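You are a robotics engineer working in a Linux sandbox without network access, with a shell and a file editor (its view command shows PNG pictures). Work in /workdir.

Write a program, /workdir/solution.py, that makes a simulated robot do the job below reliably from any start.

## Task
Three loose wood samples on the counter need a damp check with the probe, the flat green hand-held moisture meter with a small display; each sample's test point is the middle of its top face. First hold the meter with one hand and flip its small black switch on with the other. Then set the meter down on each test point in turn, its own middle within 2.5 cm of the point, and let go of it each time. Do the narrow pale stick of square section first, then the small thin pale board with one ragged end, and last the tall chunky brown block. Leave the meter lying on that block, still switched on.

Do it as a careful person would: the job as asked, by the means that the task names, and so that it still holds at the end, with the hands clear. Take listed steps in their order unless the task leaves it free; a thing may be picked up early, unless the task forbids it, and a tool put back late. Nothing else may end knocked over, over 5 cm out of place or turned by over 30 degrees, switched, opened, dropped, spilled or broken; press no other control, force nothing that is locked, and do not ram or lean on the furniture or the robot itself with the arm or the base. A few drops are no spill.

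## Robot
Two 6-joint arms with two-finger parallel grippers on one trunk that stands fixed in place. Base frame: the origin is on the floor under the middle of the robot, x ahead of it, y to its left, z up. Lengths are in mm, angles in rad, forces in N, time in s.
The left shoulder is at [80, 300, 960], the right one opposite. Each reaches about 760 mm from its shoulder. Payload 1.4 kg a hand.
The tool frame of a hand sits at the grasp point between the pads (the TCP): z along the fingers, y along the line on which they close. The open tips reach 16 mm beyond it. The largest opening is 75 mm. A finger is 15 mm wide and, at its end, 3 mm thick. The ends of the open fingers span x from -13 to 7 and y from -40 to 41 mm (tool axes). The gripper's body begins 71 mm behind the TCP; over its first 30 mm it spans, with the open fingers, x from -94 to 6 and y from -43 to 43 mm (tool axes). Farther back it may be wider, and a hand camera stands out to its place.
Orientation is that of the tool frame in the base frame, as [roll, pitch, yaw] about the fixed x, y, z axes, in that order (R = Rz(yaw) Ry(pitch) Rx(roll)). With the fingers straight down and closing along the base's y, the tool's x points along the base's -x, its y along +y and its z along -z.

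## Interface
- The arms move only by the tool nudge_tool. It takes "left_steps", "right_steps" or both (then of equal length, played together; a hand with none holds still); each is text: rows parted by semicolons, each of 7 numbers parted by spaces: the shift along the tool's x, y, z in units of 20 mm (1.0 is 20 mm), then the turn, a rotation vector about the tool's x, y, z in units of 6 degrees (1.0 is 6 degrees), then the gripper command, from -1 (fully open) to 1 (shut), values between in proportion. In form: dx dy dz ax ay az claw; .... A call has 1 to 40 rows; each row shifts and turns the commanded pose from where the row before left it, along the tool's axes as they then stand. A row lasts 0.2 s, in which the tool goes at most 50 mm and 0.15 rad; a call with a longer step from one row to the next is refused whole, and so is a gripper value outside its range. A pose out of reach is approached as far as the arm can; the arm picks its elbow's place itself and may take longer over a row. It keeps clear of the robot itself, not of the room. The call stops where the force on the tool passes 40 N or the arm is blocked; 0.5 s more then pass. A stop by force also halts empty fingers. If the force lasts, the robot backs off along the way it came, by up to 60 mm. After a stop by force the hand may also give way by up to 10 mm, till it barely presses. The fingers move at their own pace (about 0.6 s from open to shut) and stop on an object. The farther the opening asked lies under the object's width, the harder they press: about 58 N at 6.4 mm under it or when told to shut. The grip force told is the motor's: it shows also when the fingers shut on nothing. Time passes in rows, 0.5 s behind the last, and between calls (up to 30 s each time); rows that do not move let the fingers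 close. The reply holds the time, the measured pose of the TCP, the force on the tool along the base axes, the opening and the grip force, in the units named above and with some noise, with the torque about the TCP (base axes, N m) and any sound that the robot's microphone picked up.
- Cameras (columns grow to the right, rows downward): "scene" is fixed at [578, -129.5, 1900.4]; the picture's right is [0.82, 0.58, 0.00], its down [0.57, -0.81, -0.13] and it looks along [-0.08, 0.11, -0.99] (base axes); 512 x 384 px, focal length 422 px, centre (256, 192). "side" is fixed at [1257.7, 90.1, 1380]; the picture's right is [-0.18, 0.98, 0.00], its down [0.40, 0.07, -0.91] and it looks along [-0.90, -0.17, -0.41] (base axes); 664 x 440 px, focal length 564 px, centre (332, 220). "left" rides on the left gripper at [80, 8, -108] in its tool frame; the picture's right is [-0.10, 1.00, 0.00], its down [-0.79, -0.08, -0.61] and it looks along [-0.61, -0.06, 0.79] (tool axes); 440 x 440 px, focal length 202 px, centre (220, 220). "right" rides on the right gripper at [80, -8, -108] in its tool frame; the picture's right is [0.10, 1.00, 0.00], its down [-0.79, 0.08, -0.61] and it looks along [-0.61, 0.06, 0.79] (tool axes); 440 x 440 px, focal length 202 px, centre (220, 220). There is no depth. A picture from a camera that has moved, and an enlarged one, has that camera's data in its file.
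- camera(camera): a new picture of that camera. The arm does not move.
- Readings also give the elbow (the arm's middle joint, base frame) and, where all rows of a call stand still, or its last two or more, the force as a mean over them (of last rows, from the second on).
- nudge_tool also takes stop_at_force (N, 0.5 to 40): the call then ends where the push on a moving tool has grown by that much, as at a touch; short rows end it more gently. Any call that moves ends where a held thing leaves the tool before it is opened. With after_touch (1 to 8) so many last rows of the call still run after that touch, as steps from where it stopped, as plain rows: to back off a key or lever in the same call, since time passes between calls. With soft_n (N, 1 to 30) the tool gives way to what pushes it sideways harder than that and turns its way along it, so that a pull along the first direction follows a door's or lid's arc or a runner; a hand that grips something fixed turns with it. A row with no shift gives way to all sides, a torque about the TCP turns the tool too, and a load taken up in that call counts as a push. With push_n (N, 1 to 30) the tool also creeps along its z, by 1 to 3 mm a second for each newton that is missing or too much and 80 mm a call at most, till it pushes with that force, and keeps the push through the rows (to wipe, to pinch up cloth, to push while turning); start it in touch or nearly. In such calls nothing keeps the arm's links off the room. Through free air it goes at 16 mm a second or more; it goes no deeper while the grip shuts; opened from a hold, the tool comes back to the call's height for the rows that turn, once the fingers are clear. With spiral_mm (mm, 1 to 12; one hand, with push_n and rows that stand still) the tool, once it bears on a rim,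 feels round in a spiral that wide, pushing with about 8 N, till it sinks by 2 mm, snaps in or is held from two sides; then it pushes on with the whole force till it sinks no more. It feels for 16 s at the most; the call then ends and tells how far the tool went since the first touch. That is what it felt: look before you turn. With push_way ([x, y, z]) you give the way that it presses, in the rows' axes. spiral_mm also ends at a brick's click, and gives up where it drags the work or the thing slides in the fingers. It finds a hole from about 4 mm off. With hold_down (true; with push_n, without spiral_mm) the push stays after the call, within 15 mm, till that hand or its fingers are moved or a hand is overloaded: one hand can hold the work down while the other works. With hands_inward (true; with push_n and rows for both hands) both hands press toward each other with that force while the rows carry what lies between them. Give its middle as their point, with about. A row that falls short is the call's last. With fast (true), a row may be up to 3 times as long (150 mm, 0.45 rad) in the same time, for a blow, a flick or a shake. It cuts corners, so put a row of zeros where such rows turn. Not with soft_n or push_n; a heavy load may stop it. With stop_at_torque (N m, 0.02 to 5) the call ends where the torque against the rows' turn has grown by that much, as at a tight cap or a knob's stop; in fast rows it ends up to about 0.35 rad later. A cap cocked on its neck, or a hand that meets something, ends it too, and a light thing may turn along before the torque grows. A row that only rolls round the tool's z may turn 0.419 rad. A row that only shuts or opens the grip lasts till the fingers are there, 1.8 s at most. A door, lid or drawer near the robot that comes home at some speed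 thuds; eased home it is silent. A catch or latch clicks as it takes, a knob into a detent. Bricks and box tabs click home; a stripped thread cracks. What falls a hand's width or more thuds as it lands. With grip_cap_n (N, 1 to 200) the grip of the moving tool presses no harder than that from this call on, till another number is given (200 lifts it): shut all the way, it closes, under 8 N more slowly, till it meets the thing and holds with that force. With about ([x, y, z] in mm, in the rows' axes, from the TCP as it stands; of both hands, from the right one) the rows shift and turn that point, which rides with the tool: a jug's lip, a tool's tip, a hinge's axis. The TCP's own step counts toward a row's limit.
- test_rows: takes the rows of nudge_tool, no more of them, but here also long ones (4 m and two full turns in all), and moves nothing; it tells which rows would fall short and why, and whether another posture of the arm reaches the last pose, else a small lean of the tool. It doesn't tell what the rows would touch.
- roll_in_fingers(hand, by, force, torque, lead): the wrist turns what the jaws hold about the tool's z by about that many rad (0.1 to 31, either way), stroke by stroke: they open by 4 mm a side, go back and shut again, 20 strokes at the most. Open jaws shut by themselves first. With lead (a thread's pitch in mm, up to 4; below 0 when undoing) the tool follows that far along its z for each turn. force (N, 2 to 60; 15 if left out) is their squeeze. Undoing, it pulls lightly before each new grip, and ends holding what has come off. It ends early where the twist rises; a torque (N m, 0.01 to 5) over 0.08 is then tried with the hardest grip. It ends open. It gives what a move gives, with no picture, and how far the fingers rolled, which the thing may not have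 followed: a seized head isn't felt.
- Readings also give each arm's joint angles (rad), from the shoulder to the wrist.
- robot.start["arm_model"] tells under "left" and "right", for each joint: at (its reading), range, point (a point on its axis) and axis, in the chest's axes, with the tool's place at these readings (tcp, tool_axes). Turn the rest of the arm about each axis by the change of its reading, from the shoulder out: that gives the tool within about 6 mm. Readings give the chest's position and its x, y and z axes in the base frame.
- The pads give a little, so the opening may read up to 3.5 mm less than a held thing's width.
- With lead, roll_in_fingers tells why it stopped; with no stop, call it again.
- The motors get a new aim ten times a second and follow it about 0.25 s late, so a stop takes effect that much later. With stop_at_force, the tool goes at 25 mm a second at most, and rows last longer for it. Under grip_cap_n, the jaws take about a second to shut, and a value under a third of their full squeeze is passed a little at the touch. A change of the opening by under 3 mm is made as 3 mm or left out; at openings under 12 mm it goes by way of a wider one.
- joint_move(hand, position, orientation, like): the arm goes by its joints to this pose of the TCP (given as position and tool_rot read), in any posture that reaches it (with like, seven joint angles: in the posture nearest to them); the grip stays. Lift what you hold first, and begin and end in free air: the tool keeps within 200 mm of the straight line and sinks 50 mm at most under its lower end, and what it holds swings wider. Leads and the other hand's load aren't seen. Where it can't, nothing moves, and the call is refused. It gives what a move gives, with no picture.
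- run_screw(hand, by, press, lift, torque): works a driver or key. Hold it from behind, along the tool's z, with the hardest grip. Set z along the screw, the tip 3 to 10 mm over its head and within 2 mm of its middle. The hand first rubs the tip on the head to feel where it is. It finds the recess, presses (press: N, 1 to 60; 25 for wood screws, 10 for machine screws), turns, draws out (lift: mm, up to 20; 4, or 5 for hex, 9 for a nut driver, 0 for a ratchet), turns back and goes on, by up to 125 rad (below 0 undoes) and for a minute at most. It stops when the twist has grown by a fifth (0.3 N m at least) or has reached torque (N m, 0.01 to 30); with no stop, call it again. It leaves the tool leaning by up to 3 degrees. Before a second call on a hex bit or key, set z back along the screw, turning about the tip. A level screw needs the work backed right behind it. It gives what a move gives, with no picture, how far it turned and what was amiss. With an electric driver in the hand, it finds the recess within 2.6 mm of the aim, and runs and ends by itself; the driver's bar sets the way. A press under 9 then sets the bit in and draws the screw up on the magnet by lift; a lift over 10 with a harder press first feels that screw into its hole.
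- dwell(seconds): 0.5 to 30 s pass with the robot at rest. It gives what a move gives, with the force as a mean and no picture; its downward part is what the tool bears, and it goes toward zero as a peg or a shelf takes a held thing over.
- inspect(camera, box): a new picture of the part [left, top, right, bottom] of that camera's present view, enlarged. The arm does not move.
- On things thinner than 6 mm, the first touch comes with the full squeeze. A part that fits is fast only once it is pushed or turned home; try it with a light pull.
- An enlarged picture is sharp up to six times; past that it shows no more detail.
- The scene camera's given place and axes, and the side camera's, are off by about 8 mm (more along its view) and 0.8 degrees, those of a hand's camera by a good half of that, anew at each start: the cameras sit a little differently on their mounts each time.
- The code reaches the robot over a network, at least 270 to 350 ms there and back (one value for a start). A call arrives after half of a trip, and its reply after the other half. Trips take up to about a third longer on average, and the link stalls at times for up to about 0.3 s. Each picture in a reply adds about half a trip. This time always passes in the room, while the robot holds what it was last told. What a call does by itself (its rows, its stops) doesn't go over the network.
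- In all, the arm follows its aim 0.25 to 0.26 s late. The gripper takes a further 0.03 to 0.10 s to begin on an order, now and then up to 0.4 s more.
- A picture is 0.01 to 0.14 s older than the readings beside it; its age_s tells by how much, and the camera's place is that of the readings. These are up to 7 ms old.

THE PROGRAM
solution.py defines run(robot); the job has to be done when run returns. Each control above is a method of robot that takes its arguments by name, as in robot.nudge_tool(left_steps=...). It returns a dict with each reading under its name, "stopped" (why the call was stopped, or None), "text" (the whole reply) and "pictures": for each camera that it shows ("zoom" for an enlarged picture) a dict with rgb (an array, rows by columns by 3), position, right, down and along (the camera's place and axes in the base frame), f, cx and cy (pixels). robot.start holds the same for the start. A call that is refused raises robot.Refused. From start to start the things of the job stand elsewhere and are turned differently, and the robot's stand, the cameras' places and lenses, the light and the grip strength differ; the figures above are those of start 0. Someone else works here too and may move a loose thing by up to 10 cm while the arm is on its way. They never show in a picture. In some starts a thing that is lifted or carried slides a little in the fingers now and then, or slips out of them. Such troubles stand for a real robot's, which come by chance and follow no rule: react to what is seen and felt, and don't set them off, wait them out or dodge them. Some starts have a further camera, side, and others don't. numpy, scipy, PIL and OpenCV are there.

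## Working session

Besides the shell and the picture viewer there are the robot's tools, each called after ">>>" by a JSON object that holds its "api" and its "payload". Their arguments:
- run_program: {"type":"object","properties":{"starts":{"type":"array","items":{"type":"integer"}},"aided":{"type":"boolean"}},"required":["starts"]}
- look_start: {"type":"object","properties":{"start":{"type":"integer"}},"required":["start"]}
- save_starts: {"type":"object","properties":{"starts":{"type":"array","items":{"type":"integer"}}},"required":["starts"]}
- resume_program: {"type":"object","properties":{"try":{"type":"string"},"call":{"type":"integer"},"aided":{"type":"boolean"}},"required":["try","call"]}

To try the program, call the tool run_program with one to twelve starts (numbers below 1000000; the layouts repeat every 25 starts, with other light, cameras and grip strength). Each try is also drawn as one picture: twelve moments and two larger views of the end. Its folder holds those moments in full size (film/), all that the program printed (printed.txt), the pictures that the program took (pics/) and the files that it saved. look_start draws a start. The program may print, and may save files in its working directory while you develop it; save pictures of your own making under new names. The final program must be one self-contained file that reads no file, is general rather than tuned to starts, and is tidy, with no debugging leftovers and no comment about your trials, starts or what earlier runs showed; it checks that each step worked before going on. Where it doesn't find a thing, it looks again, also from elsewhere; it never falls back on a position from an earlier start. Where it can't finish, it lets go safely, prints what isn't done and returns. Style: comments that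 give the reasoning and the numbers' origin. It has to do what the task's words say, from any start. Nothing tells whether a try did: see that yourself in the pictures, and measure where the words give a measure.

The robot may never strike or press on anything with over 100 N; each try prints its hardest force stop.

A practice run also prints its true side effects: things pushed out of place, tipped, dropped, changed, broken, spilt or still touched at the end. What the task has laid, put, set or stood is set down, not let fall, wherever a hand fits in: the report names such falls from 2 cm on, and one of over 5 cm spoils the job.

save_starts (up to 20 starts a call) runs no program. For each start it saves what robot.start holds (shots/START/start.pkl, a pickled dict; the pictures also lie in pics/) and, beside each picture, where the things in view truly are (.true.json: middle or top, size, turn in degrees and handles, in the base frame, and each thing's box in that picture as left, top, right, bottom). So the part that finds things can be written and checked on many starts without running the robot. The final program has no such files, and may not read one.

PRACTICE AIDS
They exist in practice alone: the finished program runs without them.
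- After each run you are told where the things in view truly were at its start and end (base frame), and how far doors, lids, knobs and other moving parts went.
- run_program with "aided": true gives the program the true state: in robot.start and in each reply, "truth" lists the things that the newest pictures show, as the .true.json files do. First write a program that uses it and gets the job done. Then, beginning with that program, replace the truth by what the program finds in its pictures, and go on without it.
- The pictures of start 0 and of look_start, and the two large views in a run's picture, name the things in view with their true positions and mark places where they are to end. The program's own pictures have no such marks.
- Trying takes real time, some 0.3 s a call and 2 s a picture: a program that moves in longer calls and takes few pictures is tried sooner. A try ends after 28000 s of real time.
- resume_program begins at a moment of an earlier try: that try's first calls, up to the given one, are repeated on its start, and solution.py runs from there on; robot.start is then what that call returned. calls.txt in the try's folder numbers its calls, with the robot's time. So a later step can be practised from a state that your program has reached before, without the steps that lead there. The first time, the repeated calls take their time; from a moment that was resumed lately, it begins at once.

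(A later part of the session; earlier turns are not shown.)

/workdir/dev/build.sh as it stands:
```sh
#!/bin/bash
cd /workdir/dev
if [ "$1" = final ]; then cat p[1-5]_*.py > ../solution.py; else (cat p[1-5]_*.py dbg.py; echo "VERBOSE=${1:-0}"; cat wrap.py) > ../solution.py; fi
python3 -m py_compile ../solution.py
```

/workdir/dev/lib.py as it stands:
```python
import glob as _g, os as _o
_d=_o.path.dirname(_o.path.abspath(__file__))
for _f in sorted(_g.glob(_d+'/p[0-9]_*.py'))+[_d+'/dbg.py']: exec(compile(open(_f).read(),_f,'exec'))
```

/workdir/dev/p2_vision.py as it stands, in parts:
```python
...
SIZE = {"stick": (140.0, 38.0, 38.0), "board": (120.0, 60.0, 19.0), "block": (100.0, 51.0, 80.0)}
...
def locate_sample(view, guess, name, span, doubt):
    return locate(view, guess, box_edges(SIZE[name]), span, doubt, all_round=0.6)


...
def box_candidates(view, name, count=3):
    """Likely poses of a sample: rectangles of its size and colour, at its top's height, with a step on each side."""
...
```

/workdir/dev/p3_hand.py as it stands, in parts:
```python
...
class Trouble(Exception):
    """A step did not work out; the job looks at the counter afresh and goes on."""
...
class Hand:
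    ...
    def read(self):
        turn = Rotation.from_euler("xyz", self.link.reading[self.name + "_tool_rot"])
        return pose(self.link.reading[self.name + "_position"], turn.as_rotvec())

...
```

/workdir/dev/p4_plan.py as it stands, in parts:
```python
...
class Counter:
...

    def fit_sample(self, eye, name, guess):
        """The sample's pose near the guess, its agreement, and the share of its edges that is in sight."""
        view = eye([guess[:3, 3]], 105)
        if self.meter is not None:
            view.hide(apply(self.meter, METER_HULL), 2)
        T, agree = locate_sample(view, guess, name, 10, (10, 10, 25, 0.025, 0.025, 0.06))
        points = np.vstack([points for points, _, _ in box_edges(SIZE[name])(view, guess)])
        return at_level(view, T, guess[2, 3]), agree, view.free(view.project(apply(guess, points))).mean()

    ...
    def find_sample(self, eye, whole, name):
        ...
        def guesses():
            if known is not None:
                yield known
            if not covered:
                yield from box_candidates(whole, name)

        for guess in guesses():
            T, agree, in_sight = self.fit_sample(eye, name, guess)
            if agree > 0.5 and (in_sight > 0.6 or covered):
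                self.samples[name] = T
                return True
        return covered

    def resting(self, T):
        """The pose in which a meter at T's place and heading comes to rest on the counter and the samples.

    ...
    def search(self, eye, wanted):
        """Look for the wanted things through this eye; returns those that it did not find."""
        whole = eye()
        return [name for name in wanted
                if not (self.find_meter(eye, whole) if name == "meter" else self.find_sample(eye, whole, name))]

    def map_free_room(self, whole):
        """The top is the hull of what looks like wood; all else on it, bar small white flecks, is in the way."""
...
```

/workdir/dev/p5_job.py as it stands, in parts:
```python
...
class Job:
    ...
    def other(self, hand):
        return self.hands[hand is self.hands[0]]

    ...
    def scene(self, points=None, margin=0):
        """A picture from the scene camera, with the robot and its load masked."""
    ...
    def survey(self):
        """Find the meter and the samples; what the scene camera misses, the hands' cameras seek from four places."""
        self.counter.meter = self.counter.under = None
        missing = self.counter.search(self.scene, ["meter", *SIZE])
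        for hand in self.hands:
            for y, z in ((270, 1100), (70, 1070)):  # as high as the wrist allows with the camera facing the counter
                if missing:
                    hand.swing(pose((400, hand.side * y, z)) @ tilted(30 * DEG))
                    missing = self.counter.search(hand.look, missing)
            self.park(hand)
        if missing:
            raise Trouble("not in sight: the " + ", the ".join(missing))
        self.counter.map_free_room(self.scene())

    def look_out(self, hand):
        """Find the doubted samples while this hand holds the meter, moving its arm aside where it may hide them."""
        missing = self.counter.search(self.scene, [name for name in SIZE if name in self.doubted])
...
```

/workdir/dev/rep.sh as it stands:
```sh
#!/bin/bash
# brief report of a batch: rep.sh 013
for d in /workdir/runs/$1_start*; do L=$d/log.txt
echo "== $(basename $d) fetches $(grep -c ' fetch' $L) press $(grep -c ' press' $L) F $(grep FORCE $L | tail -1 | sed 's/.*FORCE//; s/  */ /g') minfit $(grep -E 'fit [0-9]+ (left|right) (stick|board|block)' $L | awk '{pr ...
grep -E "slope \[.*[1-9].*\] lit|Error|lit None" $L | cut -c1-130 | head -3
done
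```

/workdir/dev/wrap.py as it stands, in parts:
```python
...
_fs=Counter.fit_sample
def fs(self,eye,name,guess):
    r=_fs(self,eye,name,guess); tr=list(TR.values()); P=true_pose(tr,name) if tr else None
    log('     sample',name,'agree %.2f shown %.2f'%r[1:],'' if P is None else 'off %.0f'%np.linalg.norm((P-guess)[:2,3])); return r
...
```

>>> {"api": "run_program", "payload": {"starts": [0,3,6,9,12], "aided": true}}

```text
start 0: the program ran to its end; ended at 65 s after 41 calls; force stops 0; side effects: none; picture: runs/022_start0/film.png
truly, at the start (base frame, mm): moisture meter middle [593.0, 59.0, 912.0], turned -90.0 degrees; meter switch middle [548.0, 59.0, 929.0], turned to -0.0 degrees (shut 0.0, open 50.0); pale offcut middle [672.0, 178.0, 919.0], turned -179.0 degrees; rough trim block middle [600.0, -45.0, 909.0], turned -87.0 degrees; oak block middle [628.0, -276.0, 940.0], turned 92.0 degrees; left bar drawer middle [723.0, 280.0, 760.0], slid to 0.0 (shut 0.0, open 360.0); middle bar drawer middle [723.0, -224.0, 760.0], slid to 0.0 (shut 0.0, open 360.0); pen switch middle [780.0, 173.0, 924.0], turned to -0.0 degrees (shut 0.0, open 50.0); voltage pen middle [781.0, 118.0, 910.0], turned -90.0 degrees; staple gun middle [807.0, -173.0, 912.0], turned -90.0 degrees
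truly, at the end (base frame, mm): moisture meter middle [593.0, 59.0, 912.0], turned -90.0 degrees; meter switch middle [548.0, 59.0, 929.0], turned to -0.0 degrees (shut 0.0, open 50.0); pale offcut middle [672.0, 178.0, 919.0], turned -179.0 degrees; rough trim block middle [600.0, -45.0, 909.0], turned -87.0 degrees; oak block middle [628.0, -276.0, 940.0], turned 92.0 degrees
truly, parts that move: meter switch turns from 0 (shut) to 50 (open) degrees: -0 at the start, -0 to -0 on the way, -0 at the end; left bar drawer slides from 0 (shut) to 360 (open) mm: 0 at the start, 0 to 0 on the way, 0 at the end; middle bar drawer slides from 0 (shut) to 360 (open) mm: 0 at the start, 0 to 0 on the way, 0 at the end; pen switch turns from 0 (shut) to 50 (open) degrees: -0 at the start, -0 to -0 on the way, -0 at the end
st36 bo39 me31 | bo26 me19 | st223 bo26 bl29 me44 | bo22 bl7 me34

start 3: the program ran to its end; ended at 71 s after 47 calls; force stops 0; side effects: none; picture: runs/022_start3/film.png
truly, at the start (base frame, mm): moisture meter middle [561.0, 19.0, 912.0], turned -90.0 degrees; meter switch middle [516.0, 19.0, 929.0], turned to -0.0 degrees (shut 0.0, open 50.0); pale offcut middle [520.0, 183.0, 919.0], turned 128.0 degrees; rough trim block middle [486.0, -56.0, 909.0], turned 4.0 degrees; oak block middle [505.0, -154.0, 940.0], turned 150.0 degrees; left bar drawer middle [623.0, 280.0, 760.0], slid to 0.0 (shut 0.0, open 360.0); middle bar drawer middle [623.0, -224.0, 760.0], slid to 0.0 (shut 0.0, open 360.0); pen switch middle [680.0, 173.0, 924.0], turned to -0.0 degrees (shut 0.0, open 50.0); voltage pen middle [681.0, 118.0, 910.0], turned -90.0 degrees; staple gun middle [707.0, -173.0, 912.0], turned -90.0 degrees
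truly, at the end (base frame, mm): moisture meter middle [561.0, 19.0, 912.0], turned -90.0 degrees; meter switch middle [516.0, 19.0, 929.0], turned to -0.0 degrees (shut 0.0, open 50.0); pale offcut middle [520.0, 183.0, 919.0], turned 128.0 degrees; rough trim block middle [486.0, -56.0, 909.0], turned 4.0 degrees; oak block middle [505.0, -154.0, 940.0], turned 150.0 degrees
truly, parts that move: meter switch turns from 0 (shut) to 50 (open) degrees: -0 at the start, -0 to -0 on the way, -0 at the end; left bar drawer slides from 0 (shut) to 360 (open) mm: 0 at the start, 0 to 0 on the way, 0 at the end; middle bar drawer slides from 0 (shut) to 360 (open) mm: 0 at the start, 0 to 0 on the way, 0 at the end; pen switch turns from 0 (shut) to 50 (open) degrees: -0 at the start, -0 to -0 on the way, -0 at the end; battery flap turns from 0 (shut) to 110 (open) degrees: -0 at the start, -0 to -0 on the way, -0 at the end; pack release button turns from 0 (shut) to 18 (open) degrees: -0 at the start, -0 to -0 on the way, -0 at the end; detector test button slides from 0 (shut) to 3 (open) mm: -0 at the start, -0 to -0 on the way, -0 at the end; staple lever turns from 0 (shut) to 18 (open) degrees: -0 at the start, -0 to -0 on the way, -0 at the end
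st30 me41 | st22 bo37 bl54 me38 |  | st275 bo28 bl15 me43

start 6: the program ran to its end; ended at 63 s after 41 calls; force stops 0; side effects: none; picture: runs/022_start6/film.png
truly, at the start (base frame, mm): moisture meter middle [484.0, 156.0, 912.0], turned -90.0 degrees; meter switch middle [439.0, 156.0, 929.0], turned to -0.0 degrees (shut 0.0, open 50.0); pale offcut middle [482.0, 377.0, 919.0], turned 9.0 degrees; rough trim block middle [440.0, 32.0, 909.0], turned -2.0 degrees; oak block middle [536.0, -72.0, 940.0], turned -4.0 degrees; left bar drawer middle [623.0, 331.0, 760.0], slid to 0.0 (shut 0.0, open 360.0); middle bar drawer middle [623.0, -174.0, 760.0], slid to 0.0 (shut 0.0, open 360.0); pen switch middle [680.0, 223.0, 924.0], turned to -0.0 degrees (shut 0.0, open 50.0); voltage pen middle [681.0, 168.0, 910.0], turned -90.0 degrees; staple gun middle [707.0, -123.0, 912.0], turned -90.0 degrees
truly, at the end (base frame, mm): moisture meter middle [484.0, 156.0, 912.0], turned -90.0 degrees; meter switch middle [439.0, 156.0, 929.0], turned to -0.0 degrees (shut 0.0, open 50.0); pale offcut middle [482.0, 377.0, 919.0], turned 9.0 degrees; rough trim block middle [440.0, 32.0, 909.0], turned -2.0 degrees; oak block middle [536.0, -72.0, 940.0], turned -4.0 degrees
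truly, parts that move: meter switch turns from 0 (shut) to 50 (open) degrees: -0 at the start, -0 to -0 on the way, -0 at the end; left bar drawer slides from 0 (shut) to 360 (open) mm: 0 at the start, 0 to 0 on the way, 0 at the end; middle bar drawer slides from 0 (shut) to 360 (open) mm: 0 at the start, 0 to 0 on the way, 0 at the end; pen switch turns from 0 (shut) to 50 (open) degrees: -0 at the start, -0 to -0 on the way, -0 at the end; battery flap turns from 0 (shut) to 110 (open) degrees: -0 at the start, -0 to -0 on the way, -0 at the end; pack release button turns from 0 (shut) to 18 (open) degrees: -0 at the start, -0 to -0 on the way, -0 at the end; detector test button slides from 0 (shut) to 3 (open) mm: -0 at the start, -0 to -0 on the way, -0 at the end; staple lever turns from 0 (shut) to 18 (open) degrees: -0 at the start, -0 to -0 on the way, -0 at the end
st5 bo11 bl21 me7 | bo4 bl12 me3 | bl37 | bo12 bl10 me28

start 9: the program ran to its end; ended at 68 s after 46 calls; force stops 0; side effects: none; picture: runs/022_start9/film.png
truly, at the start (base frame, mm): moisture meter middle [566.0, 94.0, 912.0], turned -90.0 degrees; meter switch middle [521.0, 94.0, 929.0], turned to -0.0 degrees (shut 0.0, open 50.0); pale offcut middle [461.0, 221.0, 919.0], turned 95.0 degrees; rough trim block middle [586.0, -85.0, 909.0], turned 155.0 degrees; oak block middle [604.0, -288.0, 940.0], turned -112.0 degrees; middle bar drawer middle [623.0, -274.0, 760.0], slid to 0.0 (shut 0.0, open 360.0); left bar drawer middle [623.0, 230.0, 760.0], slid to 0.0 (shut 0.0, open 360.0); staple gun middle [707.0, -223.0, 912.0], turned -90.0 degrees; pen switch middle [680.0, 123.0, 924.0], turned to -0.0 degrees (shut 0.0, open 50.0); voltage pen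 middle [681.0, 68.0, 910.0], turned -90.0 degrees
truly, at the end (base frame, mm): moisture meter middle [566.0, 94.0, 912.0], turned -90.0 degrees; meter switch middle [521.0, 94.0, 929.0], turned to -0.0 degrees (shut 0.0, open 50.0); pale offcut middle [461.0, 221.0, 919.0], turned 95.0 degrees; rough trim block middle [586.0, -85.0, 909.0], turned 155.0 degrees; oak block middle [604.0, -288.0, 940.0], turned -112.0 degrees
truly, parts that move: meter switch turns from 0 (shut) to 50 (open) degrees: -0 at the start, -0 to -0 on the way, -0 at the end; middle bar drawer slides from 0 (shut) to 360 (open) mm: 0 at the start, 0 to 0 on the way, 0 at the end; left bar drawer slides from 0 (shut) to 360 (open) mm: 0 at the start, 0 to 0 on the way, 0 at the end; pen switch turns from 0 (shut) to 50 (open) degrees: -0 at the start, -0 to -0 on the way, -0 at the end; pack release button turns from 0 (shut) to 18 (open) degrees: -0 at the start, -0 to -0 on the way, -0 at the end; battery flap turns from 0 (shut) to 110 (open) degrees: -0 at the start, -0 to -0 on the way, -0 at the end; detector test button slides from 0 (shut) to 3 (open) mm: -0 at the start, -0 to -0 on the way, -0 at the end; staple lever turns from 0 (shut) to 18 (open) degrees: -0 at the start, -0 to -0 on the way, -0 at the end
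st31 me76 | st34 me21 | bo10 bl4 me15 | bo7 bl8 me8

start 12: the program ran to its end; ended at 67 s after 49 calls; force stops 0; side effects: none; picture: runs/022_start12/film.png
truly, at the start (base frame, mm): moisture meter middle [515.0, 52.0, 912.0], turned -90.0 degrees; meter switch middle [470.0, 52.0, 929.0], turned to -0.0 degrees (shut 0.0, open 50.0); pale offcut middle [507.0, 316.0, 919.0], turned 173.0 degrees; rough trim block middle [419.0, -69.0, 909.0], turned -130.0 degrees; oak block middle [478.0, -313.0, 940.0], turned -103.0 degrees; left bar drawer middle [573.0, 280.0, 760.0], slid to 0.0 (shut 0.0, open 360.0); middle bar drawer middle [573.0, -224.0, 760.0], slid to 0.0 (shut 0.0, open 360.0); pen switch middle [630.0, 173.0, 924.0], turned to -0.0 degrees (shut 0.0, open 50.0); voltage pen middle [631.0, 118.0, 910.0], turned -90.0 degrees; staple gun middle [657.0, -173.0, 912.0], turned -90.0 degrees; nine volt battery middle [640.0, -7.0, 908.0], turned -90.0 degrees; battery flap middle [695.0, 100.0, 935.0], turned to -0.0 degrees (shut 0.0, open 110.0); staple lever middle [721.0, -178.0, 912.0], turned to -0.0 degrees (shut 0.0, open 18.0)
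truly, at the end (base frame, mm): moisture meter middle [515.0, 52.0, 912.0], turned -90.0 degrees; meter switch middle [470.0, 52.0, 929.0], turned to -0.0 degrees (shut 0.0, open 50.0); pale offcut middle [507.0, 316.0, 919.0], turned 173.0 degrees; rough trim block middle [419.0, -69.0, 909.0], turned -130.0 degrees; oak block middle [478.0, -313.0, 940.0], turned -103.0 degrees; pen switch middle [630.0, 173.0, 924.0], turned to -0.0 degrees (shut 0.0, open 50.0)
truly, parts that move: meter switch turns from 0 (shut) to 50 (open) degrees: -0 at the start, -0 to -0 on the way, -0 at the end; left bar drawer slides from 0 (shut) to 360 (open) mm: 0 at the start, 0 to 0 on the way, 0 at the end; middle bar drawer slides from 0 (shut) to 360 (open) mm: 0 at the start, 0 to 0 on the way, 0 at the end; pen switch turns from 0 (shut) to 50 (open) degrees: -0 at the start, -0 to -0 on the way, -0 at the end; battery flap turns from 0 (shut) to 110 (open) degrees: -0 at the start, -0 to -0 on the way, -0 at the end; staple lever turns from 0 (shut) to 18 (open) degrees: -0 at the start, -0 to -0 on the way, -0 at the end; pack release button turns from 0 (shut) to 18 (open) degrees: -0 at the start, -0 to -0 on the way, -0 at the end; detector test button slides from 0 (shut) to 3 (open) mm: -0 at the start, -0 to -0 on the way, -0 at the end
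st6 me12 | bo9 me8 | bl23 me32 | bo19 me35
```

```bash
cd /workdir/dev; python3 - <<'E'
def sub(f,a,b):
    s=open(f).read(); assert s.count(a)==1,(f,a,s.count(a)); open(f,'w').write(s.replace(a,b))
P='p4_plan.py'; J='p5_job.py'
sub(P,'''    def fit_sample(self, eye, name, guess):
        """The sample's pose near the guess, its agreement, and the share of its edges that is in sight."""
        view = eye([guess[:3, 3]], 105)
''','''    def fit_sample(self, eye, name, guess, span=10):
        """The sample's pose near the guess, its agreement, and the share of its edges that is in sight."""
        view = eye([guess[:3, 3]], 95 + span)
''')
sub(P,'''locate_sample(view, guess, name, 10, (10, 10, 25, 0.025, 0.025, 0.06))''','''locate_sample(view, guess, name, span, (span, span, 25, 0.025, 0.025, 0.06))''')
sub(P,'''            if known is not None:
                yield known
            if not covered:
                yield from box_candidates(whole, name)

        for guess in guesses():
            T, agree, in_sight = self.fit_sample(eye, name, guess)
''','''            if known is not None:
                yield known, 10
            if not covered:
                # Seen at a slant, the two pale samples can pass for each other.
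                others = [T for other, T in self.samples.items() if other != name]
                for T in box_candidates(whole, name):
                    if all(norm((T - other)[:2, 3]) > 45 for other in others):
                        yield T, 10
                if known is not None:
                    yield known, 45

        for guess, span in guesses():
            T, agree, in_sight = self.fit_sample(eye, name, guess, span)
''')
sub(J,'''        missing = self.counter.search(self.scene, ["meter", *SIZE])
''','''        missed = missing = self.counter.search(self.scene, ["meter", *SIZE])
''')
sub(J,'''            raise Trouble("not in sight: the " + ", the ".join(missing))
        self.counter.map_free_room(self.scene())
''','''            raise Trouble("not in sight: the " + ", the ".join(missing))
        if missed:  # a hand places things to some 30 mm only; knowing where to look, the scene camera may do better
            self.counter.search(self.scene, missed)
        self.counter.map_free_room(self.scene())
''')
W='wrap.py'
sub(W,'''def fs(self,eye,name,guess):
    r=_fs(self,eye,name,guess);''','''def fs(self,eye,name,guess,span=10):
    r=_fs(self,eye,name,guess,span);''')
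E
grep -n "fit_sample\|def find_sample" p4_plan.py; OMP_NUM_THREADS=1 timeout 550 python3 mock.py 0 5 1
```

```text
36:    def fit_sample(self, eye, name, guess, span=10):
47:        _, agree, in_sight = self.fit_sample(eye, name, self.samples[name])
51:    def find_sample(self, eye, whole, name):
70:            T, agree, in_sight = self.fit_sample(eye, name, guess, span)
0 245 14s counter moved block [the switch did not] [the block is not w] [the free hand's ca] counter on [the board is not w] counter stick [the stick is not w] board [the arm was stoppe] board SLIP [the arm was stoppe] moved stick block [Done: the meter is]
1 171 15s [the free hand's ca] on counter stick SLIP [the arm was stoppe] counter counter board block [Done: the meter is]
2 107 13s SLIP [the arm was stoppe] [the board is not w] on stick board block [Done: the meter is]
3 123 12s counter moved board on [the board is not w] SLIP [the arm was stoppe] stick board block [Done: the meter is]
4 113 9s counter on moved block stick SLIP [the arm was stoppe] board [the block is not w] block [Done: the meter is]
```

```bash
cd /workdir/dev; ./build.sh 0
```

```text
(no output)
```

>>> {"api": "run_program", "payload": {"starts": [101,138,134,108,107,104,125,139,147,126], "aided": true}}

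```text
start 101: the program ran to its end; ended at 556 s after 397 calls; force stops 0; side effects: none; picture: runs/023_start101/film.png
truly, at the start (base frame, mm): moisture meter middle [549.0, 146.0, 912.0], turned -90.0 degrees; meter switch middle [504.0, 146.0, 929.0], turned to -0.0 degrees (shut 0.0, open 50.0); pale offcut middle [737.0, 292.0, 919.0], turned 123.0 degrees; rough trim block middle [596.0, -76.0, 909.0], turned -71.0 degrees; oak block middle [626.0, -314.0, 940.0], turned 81.0 degrees; left bar drawer middle [723.0, 280.0, 760.0], slid to 0.0 (shut 0.0, open 360.0); middle bar drawer middle [723.0, -224.0, 760.0], slid to 0.0 (shut 0.0, open 360.0); pen switch middle [780.0, 173.0, 924.0], turned to -0.0 degrees (shut 0.0, open 50.0); voltage pen middle [781.0, 118.0, 910.0], turned -90.0 degrees; staple gun middle [807.0, -173.0, 912.0], turned -90.0 degrees
truly, at the end (base frame, mm): moisture meter middle [641.0, -313.0, 992.0], turned -102.0 degrees; meter switch middle [603.0, -305.0, 1009.0], turned to 50.0 degrees (shut 0.0, open 50.0); pale offcut middle [737.0, 292.0, 919.0], turned 123.0 degrees; rough trim block middle [596.0, -76.0, 909.0], turned -71.0 degrees; oak block middle [627.0, -314.0, 940.0], turned 81.0 degrees
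truly, parts that move: meter switch turns from 0 (shut) to 50 (open) degrees: -0 at the start, -0 to 50 on the way, 50 at the end; left bar drawer slides from 0 (shut) to 360 (open) mm: 0 at the start, 0 to 0 on the way, 0 at the end; middle bar drawer slides from 0 (shut) to 360 (open) mm: 0 at the start, 0 to 0 on the way, 0 at the end; pen switch turns from 0 (shut) to 50 (open) degrees: -0 at the start, -0 to -0 on the way, -0 at the end; battery flap turns from 0 (shut) to 110 (open) degrees: -0 at the start, -0 to -0 on the way, -0 at the end; detector test button slides from 0 (shut) to 3 (open) mm: -0 at the start, -0 to -0 on the way, -0 at the end; pack release button turns from 0 (shut) to 18 (open) degrees: -0 at the start, -0 to -0 on the way, -0 at the end; staple lever turns from 0 (shut) to 18 (open) degrees: -0 at the start, -0 to -0 on the way, -0 at the end
Setback: the meter is not where it was
Setback: the meter is not in the hand
Setback: the arm was stopped: stopped in row 1 (left hand): the held thing left the tool; the commanded pose is now the measured one
Setback: the arm was stopped: stopped in row 7 (right hand): the held thing left the tool; the commanded pose is now the measured one
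Done: the meter is on, has lain on the stick and the board, and lies on the block.
stick stick at [-3. -2.  0.] tilt 0 sw 50.0; board board at [-6. -2.  0.] tilt 0 sw 50.0; board board at [-2.  1.  0.] tilt 0 sw 50.0; block block at [-13.  -4.   0.] tilt 0 sw 50.0

start 138: the program ran to its end; ended at 441 s after 336 calls; force stops 0; side effects: none; picture: runs/023_start138/film.png
truly, at the start (base frame, mm): moisture meter middle [626.0, 69.0, 912.0], turned -90.0 degrees; meter switch middle [581.0, 69.0, 929.0], turned to -0.0 degrees (shut 0.0, open 50.0); pale offcut middle [715.0, 151.0, 919.0], turned 4.0 degrees; rough trim block middle [604.0, -58.0, 909.0], turned 84.0 degrees; oak block middle [587.0, -202.0, 940.0], turned 136.0 degrees; middle bar drawer middle [773.0, -274.0, 760.0], slid to 0.0 (shut 0.0, open 360.0); left bar drawer middle [773.0, 230.0, 760.0], slid to 0.0 (shut 0.0, open 360.0)
truly, at the end (base frame, mm): moisture meter middle [590.0, -202.0, 992.0], turned -102.0 degrees; meter switch middle [552.0, -194.0, 1009.0], turned to 50.0 degrees (shut 0.0, open 50.0); pale offcut middle [715.0, 151.0, 919.0], turned 4.0 degrees; rough trim block middle [604.0, -58.0, 909.0], turned 84.0 degrees; oak block middle [587.0, -202.0, 940.0], turned 136.0 degrees
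truly, parts that move: meter switch turns from 0 (shut) to 50 (open) degrees: -0 at the start, -0 to 50 on the way, 50 at the end; middle bar drawer slides from 0 (shut) to 360 (open) mm: 0 at the start, 0 to 0 on the way, 0 at the end; left bar drawer slides from 0 (shut) to 360 (open) mm: 0 at the start, 0 to 0 on the way, 0 at the end; pen switch turns from 0 (shut) to 50 (open) degrees: -0 at the start, -0 to -0 on the way, -0 at the end; battery flap turns from 0 (shut) to 110 (open) degrees: -0 at the start, -0 to -0 on the way, -0 at the end; detector test button slides from 0 (shut) to 3 (open) mm: -0 at the start, -0 to -0 on the way, -0 at the end; pack release button turns from 0 (shut) to 18 (open) degrees: -0 at the start, -0 to -0 on the way, -0 at the end; staple lever turns from 0 (shut) to 18 (open) degrees: -0 at the start, -0 to -0 on the way, -0 at the end
Done: the meter is on, has lain on the stick and the board, and lies on the block.
stick stick at [-4. -1.  0.] tilt 0 sw 50.0; board board at [-6.  2.  0.] tilt 0 sw 50.0; block block at [-3. -1.  0.] tilt 0 sw 50.0

start 134: the program ran to its end; ended at 381 s after 284 calls; force stops 0; side effects: none; picture: runs/023_start134/film.png
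truly, at the start (base frame, mm): moisture meter middle [566.0, 94.0, 912.0], turned -90.0 degrees; meter switch middle [521.0, 94.0, 929.0], turned to -0.0 degrees (shut 0.0, open 50.0); pale offcut middle [461.0, 221.0, 919.0], turned 95.0 degrees; rough trim block middle [586.0, -85.0, 909.0], turned 155.0 degrees; oak block middle [604.0, -288.0, 940.0], turned -112.0 degrees; middle bar drawer middle [623.0, -274.0, 760.0], slid to 0.0 (shut 0.0, open 360.0); left bar drawer middle [623.0, 230.0, 760.0], slid to 0.0 (shut 0.0, open 360.0); staple gun middle [707.0, -223.0, 912.0], turned -90.0 degrees; pen switch middle [680.0, 123.0, 924.0], turned to -0.0 degrees (shut 0.0, open 50.0); voltage pen middle [681.0, 68.0, 910.0], turned -90.0 degrees
truly, at the end (base frame, mm): moisture meter middle [604.0, -287.0, 992.0], turned -89.0 degrees; meter switch middle [565.0, -288.0, 1009.0], turned to 50.0 degrees (shut 0.0, open 50.0); pale offcut middle [461.0, 221.0, 919.0], turned 95.0 degrees; rough trim block middle [586.0, -85.0, 909.0], turned 155.0 degrees; oak block middle [604.0, -288.0, 940.0], turned -112.0 degrees
truly, parts that move: meter switch turns from 0 (shut) to 50 (open) degrees: -0 at the start, -0 to 50 on the way, 50 at the end; middle bar drawer slides from 0 (shut) to 360 (open) mm: 0 at the start, 0 to 0 on the way, 0 at the end; left bar drawer slides from 0 (shut) to 360 (open) mm: 0 at the start, 0 to 0 on the way, 0 at the end; pen switch turns from 0 (shut) to 50 (open) degrees: -0 at the start, -0 to -0 on the way, -0 at the end; battery flap turns from 0 (shut) to 110 (open) degrees: -0 at the start, -0 to -0 on the way, -0 at the end; detector test button slides from 0 (shut) to 3 (open) mm: -0 at the start, -0 to -0 on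 the way, -0 at the end; pack release button turns from 0 (shut) to 18 (open) degrees: -0 at the start, -0 to -0 on the way, -0 at the end; staple lever turns from 0 (shut) to 18 (open) degrees: -0 at the start, -0 to -0 on the way, -0 at the end
Setback: the fingers did not get down beside the meter
Done: the meter is on, has lain on the stick and the board, and lies on the block.
stick stick at [-3. -1.  0.] tilt 0 sw 50.0; board board at [-8. -0.  0.] tilt 0 sw 50.0; block block at [-0. -1.  0.] tilt 0 sw 50.0

start 108: the program ran to its end; ended at 305 s after 222 calls; force stops 0; side effects: none; picture: runs/023_start108/film.png
truly, at the start (base frame, mm): moisture meter middle [547.0, 120.0, 912.0], turned -90.0 degrees; meter switch middle [502.0, 120.0, 929.0], turned to -0.0 degrees (shut 0.0, open 50.0); pale offcut middle [486.0, 380.0, 919.0], turned -61.0 degrees; rough trim block middle [430.0, -3.0, 909.0], turned -66.0 degrees; oak block middle [553.0, -67.0, 940.0], turned 46.0 degrees; left bar drawer middle [623.0, 331.0, 760.0], slid to 0.0 (shut 0.0, open 360.0); middle bar drawer middle [623.0, -174.0, 760.0], slid to 0.0 (shut 0.0, open 360.0); pen switch middle [680.0, 223.0, 924.0], turned to -0.0 degrees (shut 0.0, open 50.0); voltage pen middle [681.0, 168.0, 910.0], turned -90.0 degrees; staple gun middle [707.0, -123.0, 912.0], turned -90.0 degrees
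truly, at the end (base frame, mm): moisture meter middle [560.0, -69.0, 992.0], turned -72.0 degrees; meter switch middle [524.0, -81.0, 1009.0], turned to 50.0 degrees (shut 0.0, open 50.0); pale offcut middle [486.0, 380.0, 919.0], turned -61.0 degrees; rough trim block middle [430.0, -3.0, 909.0], turned -66.0 degrees; oak block middle [553.0, -67.0, 940.0], turned 46.0 degrees
truly, parts that move: meter switch turns from 0 (shut) to 50 (open) degrees: -0 at the start, -0 to 50 on the way, 50 at the end; left bar drawer slides from 0 (shut) to 360 (open) mm: 0 at the start, 0 to 0 on the way, 0 at the end; middle bar drawer slides from 0 (shut) to 360 (open) mm: 0 at the start, 0 to 0 on the way, 0 at the end; pen switch turns from 0 (shut) to 50 (open) degrees: -0 at the start, -0 to -0 on the way, -0 at the end; battery flap turns from 0 (shut) to 110 (open) degrees: -0 at the start, -0 to -0 on the way, -0 at the end; detector test button slides from 0 (shut) to 3 (open) mm: -0 at the start, -0 to -0 on the way, -0 at the end; pack release button turns from 0 (shut) to 18 (open) degrees: -0 at the start, -0 to -0 on the way, -0 at the end; staple lever turns from 0 (shut) to 18 (open) degrees: -0 at the start, -0 to -0 on the way, -0 at the end
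Done: the meter is on, has lain on the stick and the board, and lies on the block.
stick stick at [-4. -3.  0.] tilt 0 sw 50.0; board board at [-5. -0.  0.] tilt 0 sw 50.0; block block at [-6.  4.  0.] tilt 0 sw 50.0

start 107: the program ran to its end; ended at 297 s after 224 calls; force stops 0; side effects: none; picture: runs/023_start107/film.png
truly, at the start (base frame, mm): moisture meter middle [479.0, 176.0, 912.0], turned -90.0 degrees; meter switch middle [434.0, 176.0, 929.0], turned to -0.0 degrees (shut 0.0, open 50.0); pale offcut middle [516.0, 332.0, 919.0], turned -84.0 degrees; rough trim block middle [518.0, 46.0, 909.0], turned 56.0 degrees; oak block middle [538.0, -289.0, 940.0], turned 66.0 degrees; middle bar drawer middle [573.0, -224.0, 760.0], slid to 0.0 (shut 0.0, open 360.0); left bar drawer middle [573.0, 280.0, 760.0], slid to 0.0 (shut 0.0, open 360.0); pen switch middle [630.0, 173.0, 924.0], turned to -0.0 degrees (shut 0.0, open 50.0); voltage pen middle [631.0, 118.0, 910.0], turned -90.0 degrees; staple gun middle [657.0, -173.0, 912.0], turned -90.0 degrees; nine volt battery middle [640.0, -7.0, 908.0], turned -90.0 degrees; battery flap middle [695.0, 100.0, 935.0], turned to -0.0 degrees (shut 0.0, open 110.0); staple lever middle [721.0, -178.0, 912.0], turned to -0.0 degrees (shut 0.0, open 18.0); pack release button middle [729.0, 315.0, 911.0], turned to -0.0 degrees (shut 0.0, open 18.0)
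truly, at the end (base frame, mm): moisture meter middle [543.0, -289.0, 992.0], turned -78.0 degrees; meter switch middle [506.0, -297.0, 1009.0], turned to 50.0 degrees (shut 0.0, open 50.0); pale offcut middle [516.0, 332.0, 919.0], turned -84.0 degrees; rough trim block middle [518.0, 46.0, 909.0], turned 56.0 degrees; oak block middle [538.0, -289.0, 940.0], turned 66.0 degrees; pen switch middle [630.0, 173.0, 924.0], turned to -0.0 degrees (shut 0.0, open 50.0); left bar drawer middle [573.0, 280.0, 760.0], slid to 0.0 (shut 0.0, open 360.0); voltage pen middle [631.0, 118.0, 910.0], turned -90.0 degrees
truly, parts that move: meter switch turns from 0 (shut) to 50 (open) degrees: -0 at the start, -0 to 50 on the way, 50 at the end; middle bar drawer slides from 0 (shut) to 360 (open) mm: 0 at the start, 0 to 0 on the way, 0 at the end; left bar drawer slides from 0 (shut) to 360 (open) mm: 0 at the start, 0 to 0 on the way, 0 at the end; pen switch turns from 0 (shut) to 50 (open) degrees: -0 at the start, -0 to -0 on the way, -0 at the end; battery flap turns from 0 (shut) to 110 (open) degrees: -0 at the start, -0 to -0 on the way, -0 at the end; staple lever turns from 0 (shut) to 18 (open) degrees: -0 at the start, -0 to -0 on the way, -0 at the end; pack release button turns from 0 (shut) to 18 (open) degrees: -0 at the start, -0 to -0 on the way, -0 at the end; detector test button slides from 0 (shut) to 3 (open) mm: -0 at the start, -0 to -0 on the way, -0 at the end
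Done: the meter is on, has lain on the stick and the board, and lies on the block.
stick stick at [-4. -0.  0.] tilt 0 sw 50.0; board board at [-6.  0.  0.] tilt 0 sw 50.0; block block at [-5.  1.  0.] tilt 0 sw 50.0

start 104: the program ran to its end; ended at 431 s after 304 calls; force stops 0; side effects: none; picture: runs/023_start104/film.png
truly, at the start (base frame, mm): moisture meter middle [606.0, 17.0, 912.0], turned -90.0 degrees; meter switch middle [561.0, 17.0, 929.0], turned to -0.0 degrees (shut 0.0, open 50.0); pale offcut middle [543.0, 199.0, 919.0], turned 113.0 degrees; rough trim block middle [527.0, -140.0, 909.0], turned 81.0 degrees; oak block middle [591.0, -258.0, 940.0], turned 177.0 degrees; middle bar drawer middle [723.0, -324.0, 760.0], slid to 0.0 (shut 0.0, open 360.0); left bar drawer middle [723.0, 181.0, 760.0], slid to 0.0 (shut 0.0, open 360.0); staple gun middle [807.0, -273.0, 912.0], turned -90.0 degrees; nine volt battery middle [790.0, -107.0, 908.0], turned -90.0 degrees; pen switch middle [780.0, 73.0, 924.0], turned to -0.0 degrees (shut 0.0, open 50.0)
truly, at the end (base frame, mm): moisture meter middle [593.0, -264.0, 992.0], turned -106.0 degrees; meter switch middle [556.0, -253.0, 1009.0], turned to 50.0 degrees (shut 0.0, open 50.0); pale offcut middle [543.0, 199.0, 919.0], turned 113.0 degrees; rough trim block middle [526.0, -140.0, 909.0], turned 81.0 degrees; oak block middle [591.0, -258.0, 940.0], turned 176.0 degrees
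truly, parts that move: meter switch turns from 0 (shut) to 50 (open) degrees: -0 at the start, -0 to 50 on the way, 50 at the end; middle bar drawer slides from 0 (shut) to 360 (open) mm: 0 at the start, 0 to 0 on the way, 0 at the end; left bar drawer slides from 0 (shut) to 360 (open) mm: 0 at the start, 0 to 0 on the way, 0 at the end; pen switch turns from 0 (shut) to 50 (open) degrees: -0 at the start, -0 to -0 on the way, -0 at the end; battery flap turns from 0 (shut) to 110 (open) degrees: -0 at the start, -0 to -0 on the way, -0 at the end; detector test button slides from 0 (shut) to 3 (open) mm: -0 at the start, -0 to -0 on the way, -0 at the end; pack release button turns from 0 (shut) to 18 (open) degrees: -0 at the start, -0 to -0 on the way, -0 at the end; staple lever turns from 0 (shut) to 18 (open) degrees: -0 at the start, -0 to -0 on the way, -0 at the end
Setback: the arm was stopped: stopped in row 7 (right hand): the held thing left the tool; the commanded pose is now the measured one
Done: the meter is on, has lain on the stick and the board, and lies on the block.
stick stick at [-5.  1.  0.] tilt 0 sw 50.0; board board at [-6.  2.  0.] tilt 0 sw 50.0; board board at [-13.  -9.   0.] tilt 0 sw 50.0; block block at [-4.  5.  0.] tilt 0 sw 50.0

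start 125: the program ran to its end; ended at 607 s after 457 calls; force stops 0; side effects: none; picture: runs/023_start125/film.png
truly, at the start (base frame, mm): moisture meter middle [593.0, 59.0, 912.0], turned -90.0 degrees; meter switch middle [548.0, 59.0, 929.0], turned to -0.0 degrees (shut 0.0, open 50.0); pale offcut middle [672.0, 178.0, 919.0], turned -179.0 degrees; rough trim block middle [600.0, -45.0, 909.0], turned -87.0 degrees; oak block middle [628.0, -276.0, 940.0], turned 92.0 degrees; left bar drawer middle [723.0, 280.0, 760.0], slid to 0.0 (shut 0.0, open 360.0); middle bar drawer middle [723.0, -224.0, 760.0], slid to 0.0 (shut 0.0, open 360.0); pen switch middle [780.0, 173.0, 924.0], turned to -0.0 degrees (shut 0.0, open 50.0); voltage pen middle [781.0, 118.0, 910.0], turned -90.0 degrees; staple gun middle [807.0, -173.0, 912.0], turned -90.0 degrees
truly, at the end (base frame, mm): moisture meter middle [636.0, -278.0, 992.0], turned -95.0 degrees; meter switch middle [597.0, -275.0, 1009.0], turned to 50.0 degrees (shut 0.0, open 50.0); pale offcut middle [673.0, 177.0, 919.0], turned -178.0 degrees; rough trim block middle [600.0, -46.0, 909.0], turned -87.0 degrees; oak block middle [628.0, -276.0, 940.0], turned 92.0 degrees
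truly, parts that move: meter switch turns from 0 (shut) to 50 (open) degrees: -0 at the start, -0 to 50 on the way, 50 at the end; left bar drawer slides from 0 (shut) to 360 (open) mm: 0 at the start, 0 to 0 on the way, 0 at the end; middle bar drawer slides from 0 (shut) to 360 (open) mm: 0 at the start, 0 to 0 on the way, 0 at the end; pen switch turns from 0 (shut) to 50 (open) degrees: -0 at the start, -0 to -0 on the way, -0 at the end; battery flap turns from 0 (shut) to 110 (open) degrees: -0 at the start, -0 to -0 on the way, -0 at the end; detector test button slides from 0 (shut) to 3 (open) mm: -0 at the start, -0 to -0 on the way, -0 at the end; staple lever turns from 0 (shut) to 18 (open) degrees: -0 at the start, -0 to -0 on the way, -0 at the end; pack release button turns from 0 (shut) to 18 (open) degrees: -0 at the start, -0 to -0 on the way, -0 at the end
Setback: the arm was stopped: stopped in row 4 (left hand): the held thing left the tool; the commanded pose is now the measured one
Setback: the meter is not where it was
Setback: the arm was stopped: stopped in row 7 (left hand): the arm was blocked (hand on something outside); the commanded pose is now the measured one
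Done: the meter is on, has lain on the stick and the board, and lies on the block.
stick stick at [-6.  1.  0.] tilt 0 sw 50.0; board board at [-9.  2.  0.] tilt 0 sw 50.0; block block at [-8.  1.  0.] tilt 0 sw 50.0

start 139: the program ran to its end; ended at 481 s after 361 calls; force stops 0; side effects: none; picture: runs/023_start139/film.png
truly, at the start (base frame, mm): moisture meter middle [516.0, 52.0, 912.0], turned -90.0 degrees; meter switch middle [471.0, 52.0, 929.0], turned to -0.0 degrees (shut 0.0, open 50.0); pale offcut middle [606.0, 172.0, 919.0], turned 97.0 degrees; rough trim block middle [579.0, -89.0, 909.0], turned 89.0 degrees; oak block middle [497.0, -176.0, 940.0], turned -101.0 degrees; left bar drawer middle [623.0, 280.0, 760.0], slid to 0.0 (shut 0.0, open 360.0); middle bar drawer middle [623.0, -224.0, 760.0], slid to 0.0 (shut 0.0, open 360.0); pen switch middle [680.0, 173.0, 924.0], turned to -0.0 degrees (shut 0.0, open 50.0); voltage pen middle [681.0, 118.0, 910.0], turned -90.0 degrees; staple gun middle [707.0, -173.0, 912.0], turned -90.0 degrees
truly, at the end (base frame, mm): moisture meter middle [500.0, -180.0, 992.0], turned -90.0 degrees; meter switch middle [462.0, -180.0, 1009.0], turned to 50.0 degrees (shut 0.0, open 50.0); pale offcut middle [606.0, 172.0, 919.0], turned 98.0 degrees; rough trim block middle [579.0, -89.0, 909.0], turned 89.0 degrees; oak block middle [497.0, -176.0, 940.0], turned -101.0 degrees
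truly, parts that move: meter switch turns from 0 (shut) to 50 (open) degrees: -0 at the start, -0 to 50 on the way, 50 at the end; left bar drawer slides from 0 (shut) to 360 (open) mm: 0 at the start, 0 to 0 on the way, 0 at the end; middle bar drawer slides from 0 (shut) to 360 (open) mm: 0 at the start, 0 to 0 on the way, 0 at the end; pen switch turns from 0 (shut) to 50 (open) degrees: -0 at the start, -0 to -0 on the way, -0 at the end; battery flap turns from 0 (shut) to 110 (open) degrees: -0 at the start, -0 to -0 on the way, -0 at the end; detector test button slides from 0 (shut) to 3 (open) mm: -0 at the start, -0 to -0 on the way, -0 at the end; staple lever turns from 0 (shut) to 18 (open) degrees: -0 at the start, -0 to -0 on the way, -0 at the end; pack release button turns from 0 (shut) to 18 (open) degrees: -0 at the start, -0 to -0 on the way, -0 at the end
Setback: the fingers did not get down beside the meter
Done: the meter is on, has lain on the stick and the board, and lies on the block.
stick stick at [-4.  3.  0.] tilt 0 sw 50.0; board board at [-6.  2.  0.] tilt 0 sw 50.0; board board at [-6.  4.  0.] tilt 0 sw 50.0; block block at [-3.  4.  0.] tilt 0 sw 50.0

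start 147: the program ran to its end; ended at 503 s after 366 calls; force stops 0; side effects: none; picture: runs/023_start147/film.png
truly, at the start (base frame, mm): moisture meter middle [583.0, 84.0, 912.0], turned -90.0 degrees; meter switch middle [538.0, 84.0, 929.0], turned to -0.0 degrees (shut 0.0, open 50.0); pale offcut middle [603.0, 168.0, 919.0], turned 157.0 degrees; rough trim block middle [668.0, -117.0, 909.0], turned -3.0 degrees; oak block middle [666.0, -254.0, 940.0], turned -172.0 degrees; left bar drawer middle [723.0, 280.0, 760.0], slid to 0.0 (shut 0.0, open 360.0); middle bar drawer middle [723.0, -224.0, 760.0], slid to 0.0 (shut 0.0, open 360.0); pen switch middle [780.0, 173.0, 924.0], turned to -0.0 degrees (shut 0.0, open 50.0); voltage pen middle [781.0, 118.0, 910.0], turned -90.0 degrees; staple gun middle [807.0, -173.0, 912.0], turned -90.0 degrees
truly, at the end (base frame, mm): moisture meter middle [671.0, -253.0, 992.0], turned -86.0 degrees; meter switch middle [632.0, -256.0, 1009.0], turned to 50.0 degrees (shut 0.0, open 50.0); pale offcut middle [603.0, 168.0, 919.0], turned 157.0 degrees; rough trim block middle [668.0, -116.0, 909.0], turned -3.0 degrees; oak block middle [666.0, -254.0, 940.0], turned -172.0 degrees
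truly, parts that move: meter switch turns from 0 (shut) to 50 (open) degrees: -0 at the start, -0 to 50 on the way, 50 at the end; left bar drawer slides from 0 (shut) to 360 (open) mm: 0 at the start, 0 to 0 on the way, 0 at the end; middle bar drawer slides from 0 (shut) to 360 (open) mm: 0 at the start, 0 to 0 on the way, 0 at the end; pen switch turns from 0 (shut) to 50 (open) degrees: -0 at the start, -0 to -0 on the way, -0 at the end; battery flap turns from 0 (shut) to 110 (open) degrees: -0 at the start, -0 to -0 on the way, -0 at the end; detector test button slides from 0 (shut) to 3 (open) mm: -0 at the start, -0 to -0 on the way, -0 at the end; pack release button turns from 0 (shut) to 18 (open) degrees: -0 at the start, -0 to -0 on the way, -0 at the end; staple lever turns from 0 (shut) to 18 (open) degrees: -0 at the start, -0 to -0 on the way, -0 at the end
Done: the meter is on, has lain on the stick and the board, and lies on the block.
stick stick at [-5.  2.  0.] tilt 0 sw 50.0; board board at [-10.   4.   0.] tilt 0 sw 50.0; block block at [-5. -1.  0.] tilt 0 sw 50.0

start 126: the program ran to its end; ended at 387 s after 286 calls; force stops 0; side effects: none; picture: runs/023_start126/film.png
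truly, at the start (base frame, mm): moisture meter middle [549.0, 146.0, 912.0], turned -90.0 degrees; meter switch middle [504.0, 146.0, 929.0], turned to -0.0 degrees (shut 0.0, open 50.0); pale offcut middle [737.0, 292.0, 919.0], turned 123.0 degrees; rough trim block middle [596.0, -76.0, 909.0], turned -71.0 degrees; oak block middle [626.0, -314.0, 940.0], turned 81.0 degrees; left bar drawer middle [723.0, 280.0, 760.0], slid to 0.0 (shut 0.0, open 360.0); middle bar drawer middle [723.0, -224.0, 760.0], slid to 0.0 (shut 0.0, open 360.0); pen switch middle [780.0, 173.0, 924.0], turned to -0.0 degrees (shut 0.0, open 50.0); voltage pen middle [781.0, 118.0, 910.0], turned -90.0 degrees; staple gun middle [807.0, -173.0, 912.0], turned -90.0 degrees
truly, at the end (base frame, mm): moisture meter middle [628.0, -314.0, 992.0], turned -90.0 degrees; meter switch middle [590.0, -314.0, 1009.0], turned to 50.0 degrees (shut 0.0, open 50.0); pale offcut middle [737.0, 292.0, 919.0], turned 123.0 degrees; rough trim block middle [596.0, -76.0, 909.0], turned -71.0 degrees; oak block middle [626.0, -314.0, 940.0], turned 81.0 degrees
truly, parts that move: meter switch turns from 0 (shut) to 50 (open) degrees: -0 at the start, -0 to 50 on the way, 50 at the end; left bar drawer slides from 0 (shut) to 360 (open) mm: 0 at the start, 0 to 0 on the way, 0 at the end; middle bar drawer slides from 0 (shut) to 360 (open) mm: 0 at the start, 0 to 0 on the way, 0 at the end; pen switch turns from 0 (shut) to 50 (open) degrees: -0 at the start, -0 to -0 on the way, -0 at the end; battery flap turns from 0 (shut) to 110 (open) degrees: -0 at the start, -0 to -0 on the way, -0 at the end; detector test button slides from 0 (shut) to 3 (open) mm: -0 at the start, -0 to -0 on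 the way, -0 at the end; pack release button turns from 0 (shut) to 18 (open) degrees: -0 at the start, -0 to -0 on the way, -0 at the end; pack release button turns from 0 (shut) to 18 (open) degrees: -0 at the start, -0 to -0 on the way, -0 at the end
Done: the meter is on, has lain on the stick and the board, and lies on the block.
stick stick at [-9. -1.  0.] tilt 0 sw 50.0; board board at [-5.  0.  0.] tilt 0 sw 50.0; block block at [-2.  0.  0.] tilt 0 sw 50.0
```

```bash
cd /workdir/dev; ./rep.sh 023; for s in 125; do grep -n -B14 -A3 "blocked" ../runs/023_start$s/log.txt | cut -c1-170 | head -40; done
```

```text
== 023_start101 fetches 8 press 1 F  10 pt [-53.4 6.1 30.5] sw 2.8 minfit 0.69 0.64 0.77 
== 023_start104 fetches 5 press 1 F  14 pt [-47.1 5.3 28.2] sw 23.9 minfit 0.77 0.70 0.76 
== 023_start107 fetches 3 press 1 F  4 pt [-49.5 4.9 32.6] sw 2.5 minfit 0.90 0.59 0.82 
== 023_start108 fetches 3 press 1 F  10 pt [-50. 6.3 31.6] sw 3.0 minfit 0.71 0.67 0.91 
== 023_start125 fetches 9 press 1 F  8 pt [-54.4 6.5 28.3] sw 4.5 minfit 0.78 0.71 0.78 
== 023_start126 fetches 4 press 1 F  6 pt [-50.4 6.9 28.7] sw 6.2 minfit 0.87 0.69 0.83 
== 023_start134 fetches 5 press 1 F  4 pt [-51.4 4.5 32.3] sw 2.6 minfit 0.70 0.61 0.79 
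== 023_start138 fetches 5 press 1 F  8 pt [-49.5 7.5 26.7] sw 3.7 minfit 0.79 0.75 0.84 
 437.3   under block slope [0. 0.] lit None | block at [-3. -1.  0.] tilt 0 sw 50.0
== 023_start139 fetches 6 press 1 F  8 pt [-50. 7.4 31.4] sw 3.4 minfit 0.62 0.61 0.83 
== 023_start147 fetches 6 press 1 F  6 pt [-51. 7.4 29.1] sw 2.6 minfit 0.78 0.61 0.78 
149- 148.4    route left 18.8 -10 40
150- 148.4    route right inf 20 10
151- 148.4    route left 18.8 -10 40
152- 158.5    fit 60 left meter 0.87 [-4.5 -8.2 -5.1 -1.6  1.3 -0.9] 
153- 158.5    fit 61 scene stick 0.92 [-1.5 -0.5  3.6  0.3 -0.2  0.1] 
154- 158.5      sample stick agree 0.92 shown 0.79 off 12
155- 158.5    fit 62 scene board 0.74 [ 2.8  6.2 20.2  0.6 -0.3  0. ] 
156- 158.5      sample board agree 0.74 shown 1.00 off 12
157- 158.5    fit 63 scene block 0.85 [ 2.6  2.2  6.5 -0.2  0.6 -0. ] 
158- 158.5      sample block agree 0.85 shown 1.00 off 15
159- 158.5    route left 18.7 -10 40
160- 163.0    fit 64 left meter 0.85 [ 0.8 -1.6  0.8 -0.4 -0.1  0.1] 
161- 167.1    fit 65 left meter 0.80 [-0.1  2.1  0.1  0.4  0.1  0.2] 
162- 172.6    fit 66 left meter 0.79 [-1.3 -1.1 -3.1  0.2  0.5 -0. ] 
163: 175.9    !! {} stopped in row 7 (left hand): the arm was blocked (hand on something outside); the commanded pose is now the measured one
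164: 175.9 PRINT Setback: the arm was stopped: stopped in row 7 (left hand): the arm was blocked (hand on something outside); the commanded pose is now the measured one
165- 185.9 survey
166- 185.9    fit 68 scene meter 0.34 [-1.8 -1.1  2.1 -0.5 -0.4  3. ] 
167- 185.9    fit 68 scene meter 0.35 [-1.1 -0.6 -2.  -0.6 -1.9  0.3] 
```

```bash
cd /workdir/dev; for s in 134 139; do echo == $s; grep -B12 "did not get down" ../runs/023_start$s/log.txt | grep -v "sample\|scene" | cut -c1-150; done; echo == 101;  grep -B10 -A12 "not in the hand" ../runs/023_start101/log.txt | grep -v "sample\|scene" | cut -c1-150; cat mv.py
```

```text
== 134
  27.9    route left 14.9 -42 65
  34.5    fit 12 left meter 0.82 [-6.5  7.7  0.4 -0.2  0.4 -0.7] 
  36.3    fit 13 left meter 0.74 [-3.2  1.4  1.3 -0.   0.3 -0.3] 
  38.2    fit 14 left meter 0.47 [-0.2 -0.9 -3.1  0.2 -0.7 -0. ] 
  38.2    fit 14 left meter 0.47 [-0.5 -0.7 -3.9  0.2 -0.   0.1] 
  42.5    fit 15 left meter 0.05 [ 0.4 -0.5 -0.9  0.2  0.2 -0.3] 
  42.5    fit 15 left meter 0.65 [-3.7  0.4 -9.2  0.1  0.8  0.3] 
  49.4 PRINT Setback: the fingers did not get down beside the meter
== 139
 297.1    route right 2.8 -25 50
 297.1    route right 2.8 -25 50
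 307.8    fit 109 right meter 0.79 [ -2.2  -8.5 -14.1  -5.    1.8   2.1] 
 307.8    route right 4.1 -25 50
 312.6    fit 112 right meter 0.71 [ 2.9  2.5  1.4 -1.5 -0.1  0.1] 
 314.4    fit 113 right meter 0.69 [-3.3  0.8  1.5  0.   0.4 -0.1] 
 318.6    fit 114 right meter 0.60 [ 0.2 -0.1 -0.4 -0.4  0.5  0.2] 
 322.6    fit 115 right meter 0.79 [-1.2 -1.   0.3  0.1  0.2 -0.3] 
 328.2 PRINT Setback: the fingers did not get down beside the meter
== 101
 250.8    route left 10.7 -42 55
 256.1    fit 86 left meter 0.81 [1.1 3.4 1.  0.  0.1 0.5] 
 257.8    fit 87 left meter 0.83 [ 0.9 -0.  -0.  -0.1 -0.1 -0. ] 
 261.1    fit 88 left meter 0.75 [ 0.6  0.5  2.1  0.2 -0.3  0.3] 
 264.3    fit 89 left meter 0.77 [-0.7 -2.7  0.2 -0.1  0.4 -0.7] 
 267.4    fit 90 left meter 0.82 [-5.4 -0.5 -0.7  0.2  0.1  0.1] 
 267.4    ink 90 left False 0.34 50.0
 270.3    fit 91 left meter 0.06 [-1.  -0.  -1.8  0.1  0.8 -0. ] 
 272.4 PRINT Setback: the meter is not in the hand
 273.3    !! {} stopped in row 1 (left hand): the held thing left the tool; the commanded pose is now the measured one
 273.3 PRINT Setback: the arm was stopped: stopped in row 1 (left hand): the held thing left the tool; the commanded pose is now the measured one
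 283.5 survey
import sys
from lib import *
M=pickle.load(open(f'/workdir/runs/{sys.argv[1]}/moves.pkl','rb'))
for m in M:
    if float(sys.argv[2])<=m['t']<=float(sys.argv[3]): print(m['t'],m['hand'][0],m['n'],'read',m['read'][:3,3].round(1),'lag',(m['aim']-m['read'])[:3,3].round(1),'F',m['F'],'slack',slack(m['hand'],m['read']).round(0),'q',joints_for(m['hand'],m['read'])[0].round(2) if len(sys.argv)>4 else '')
```

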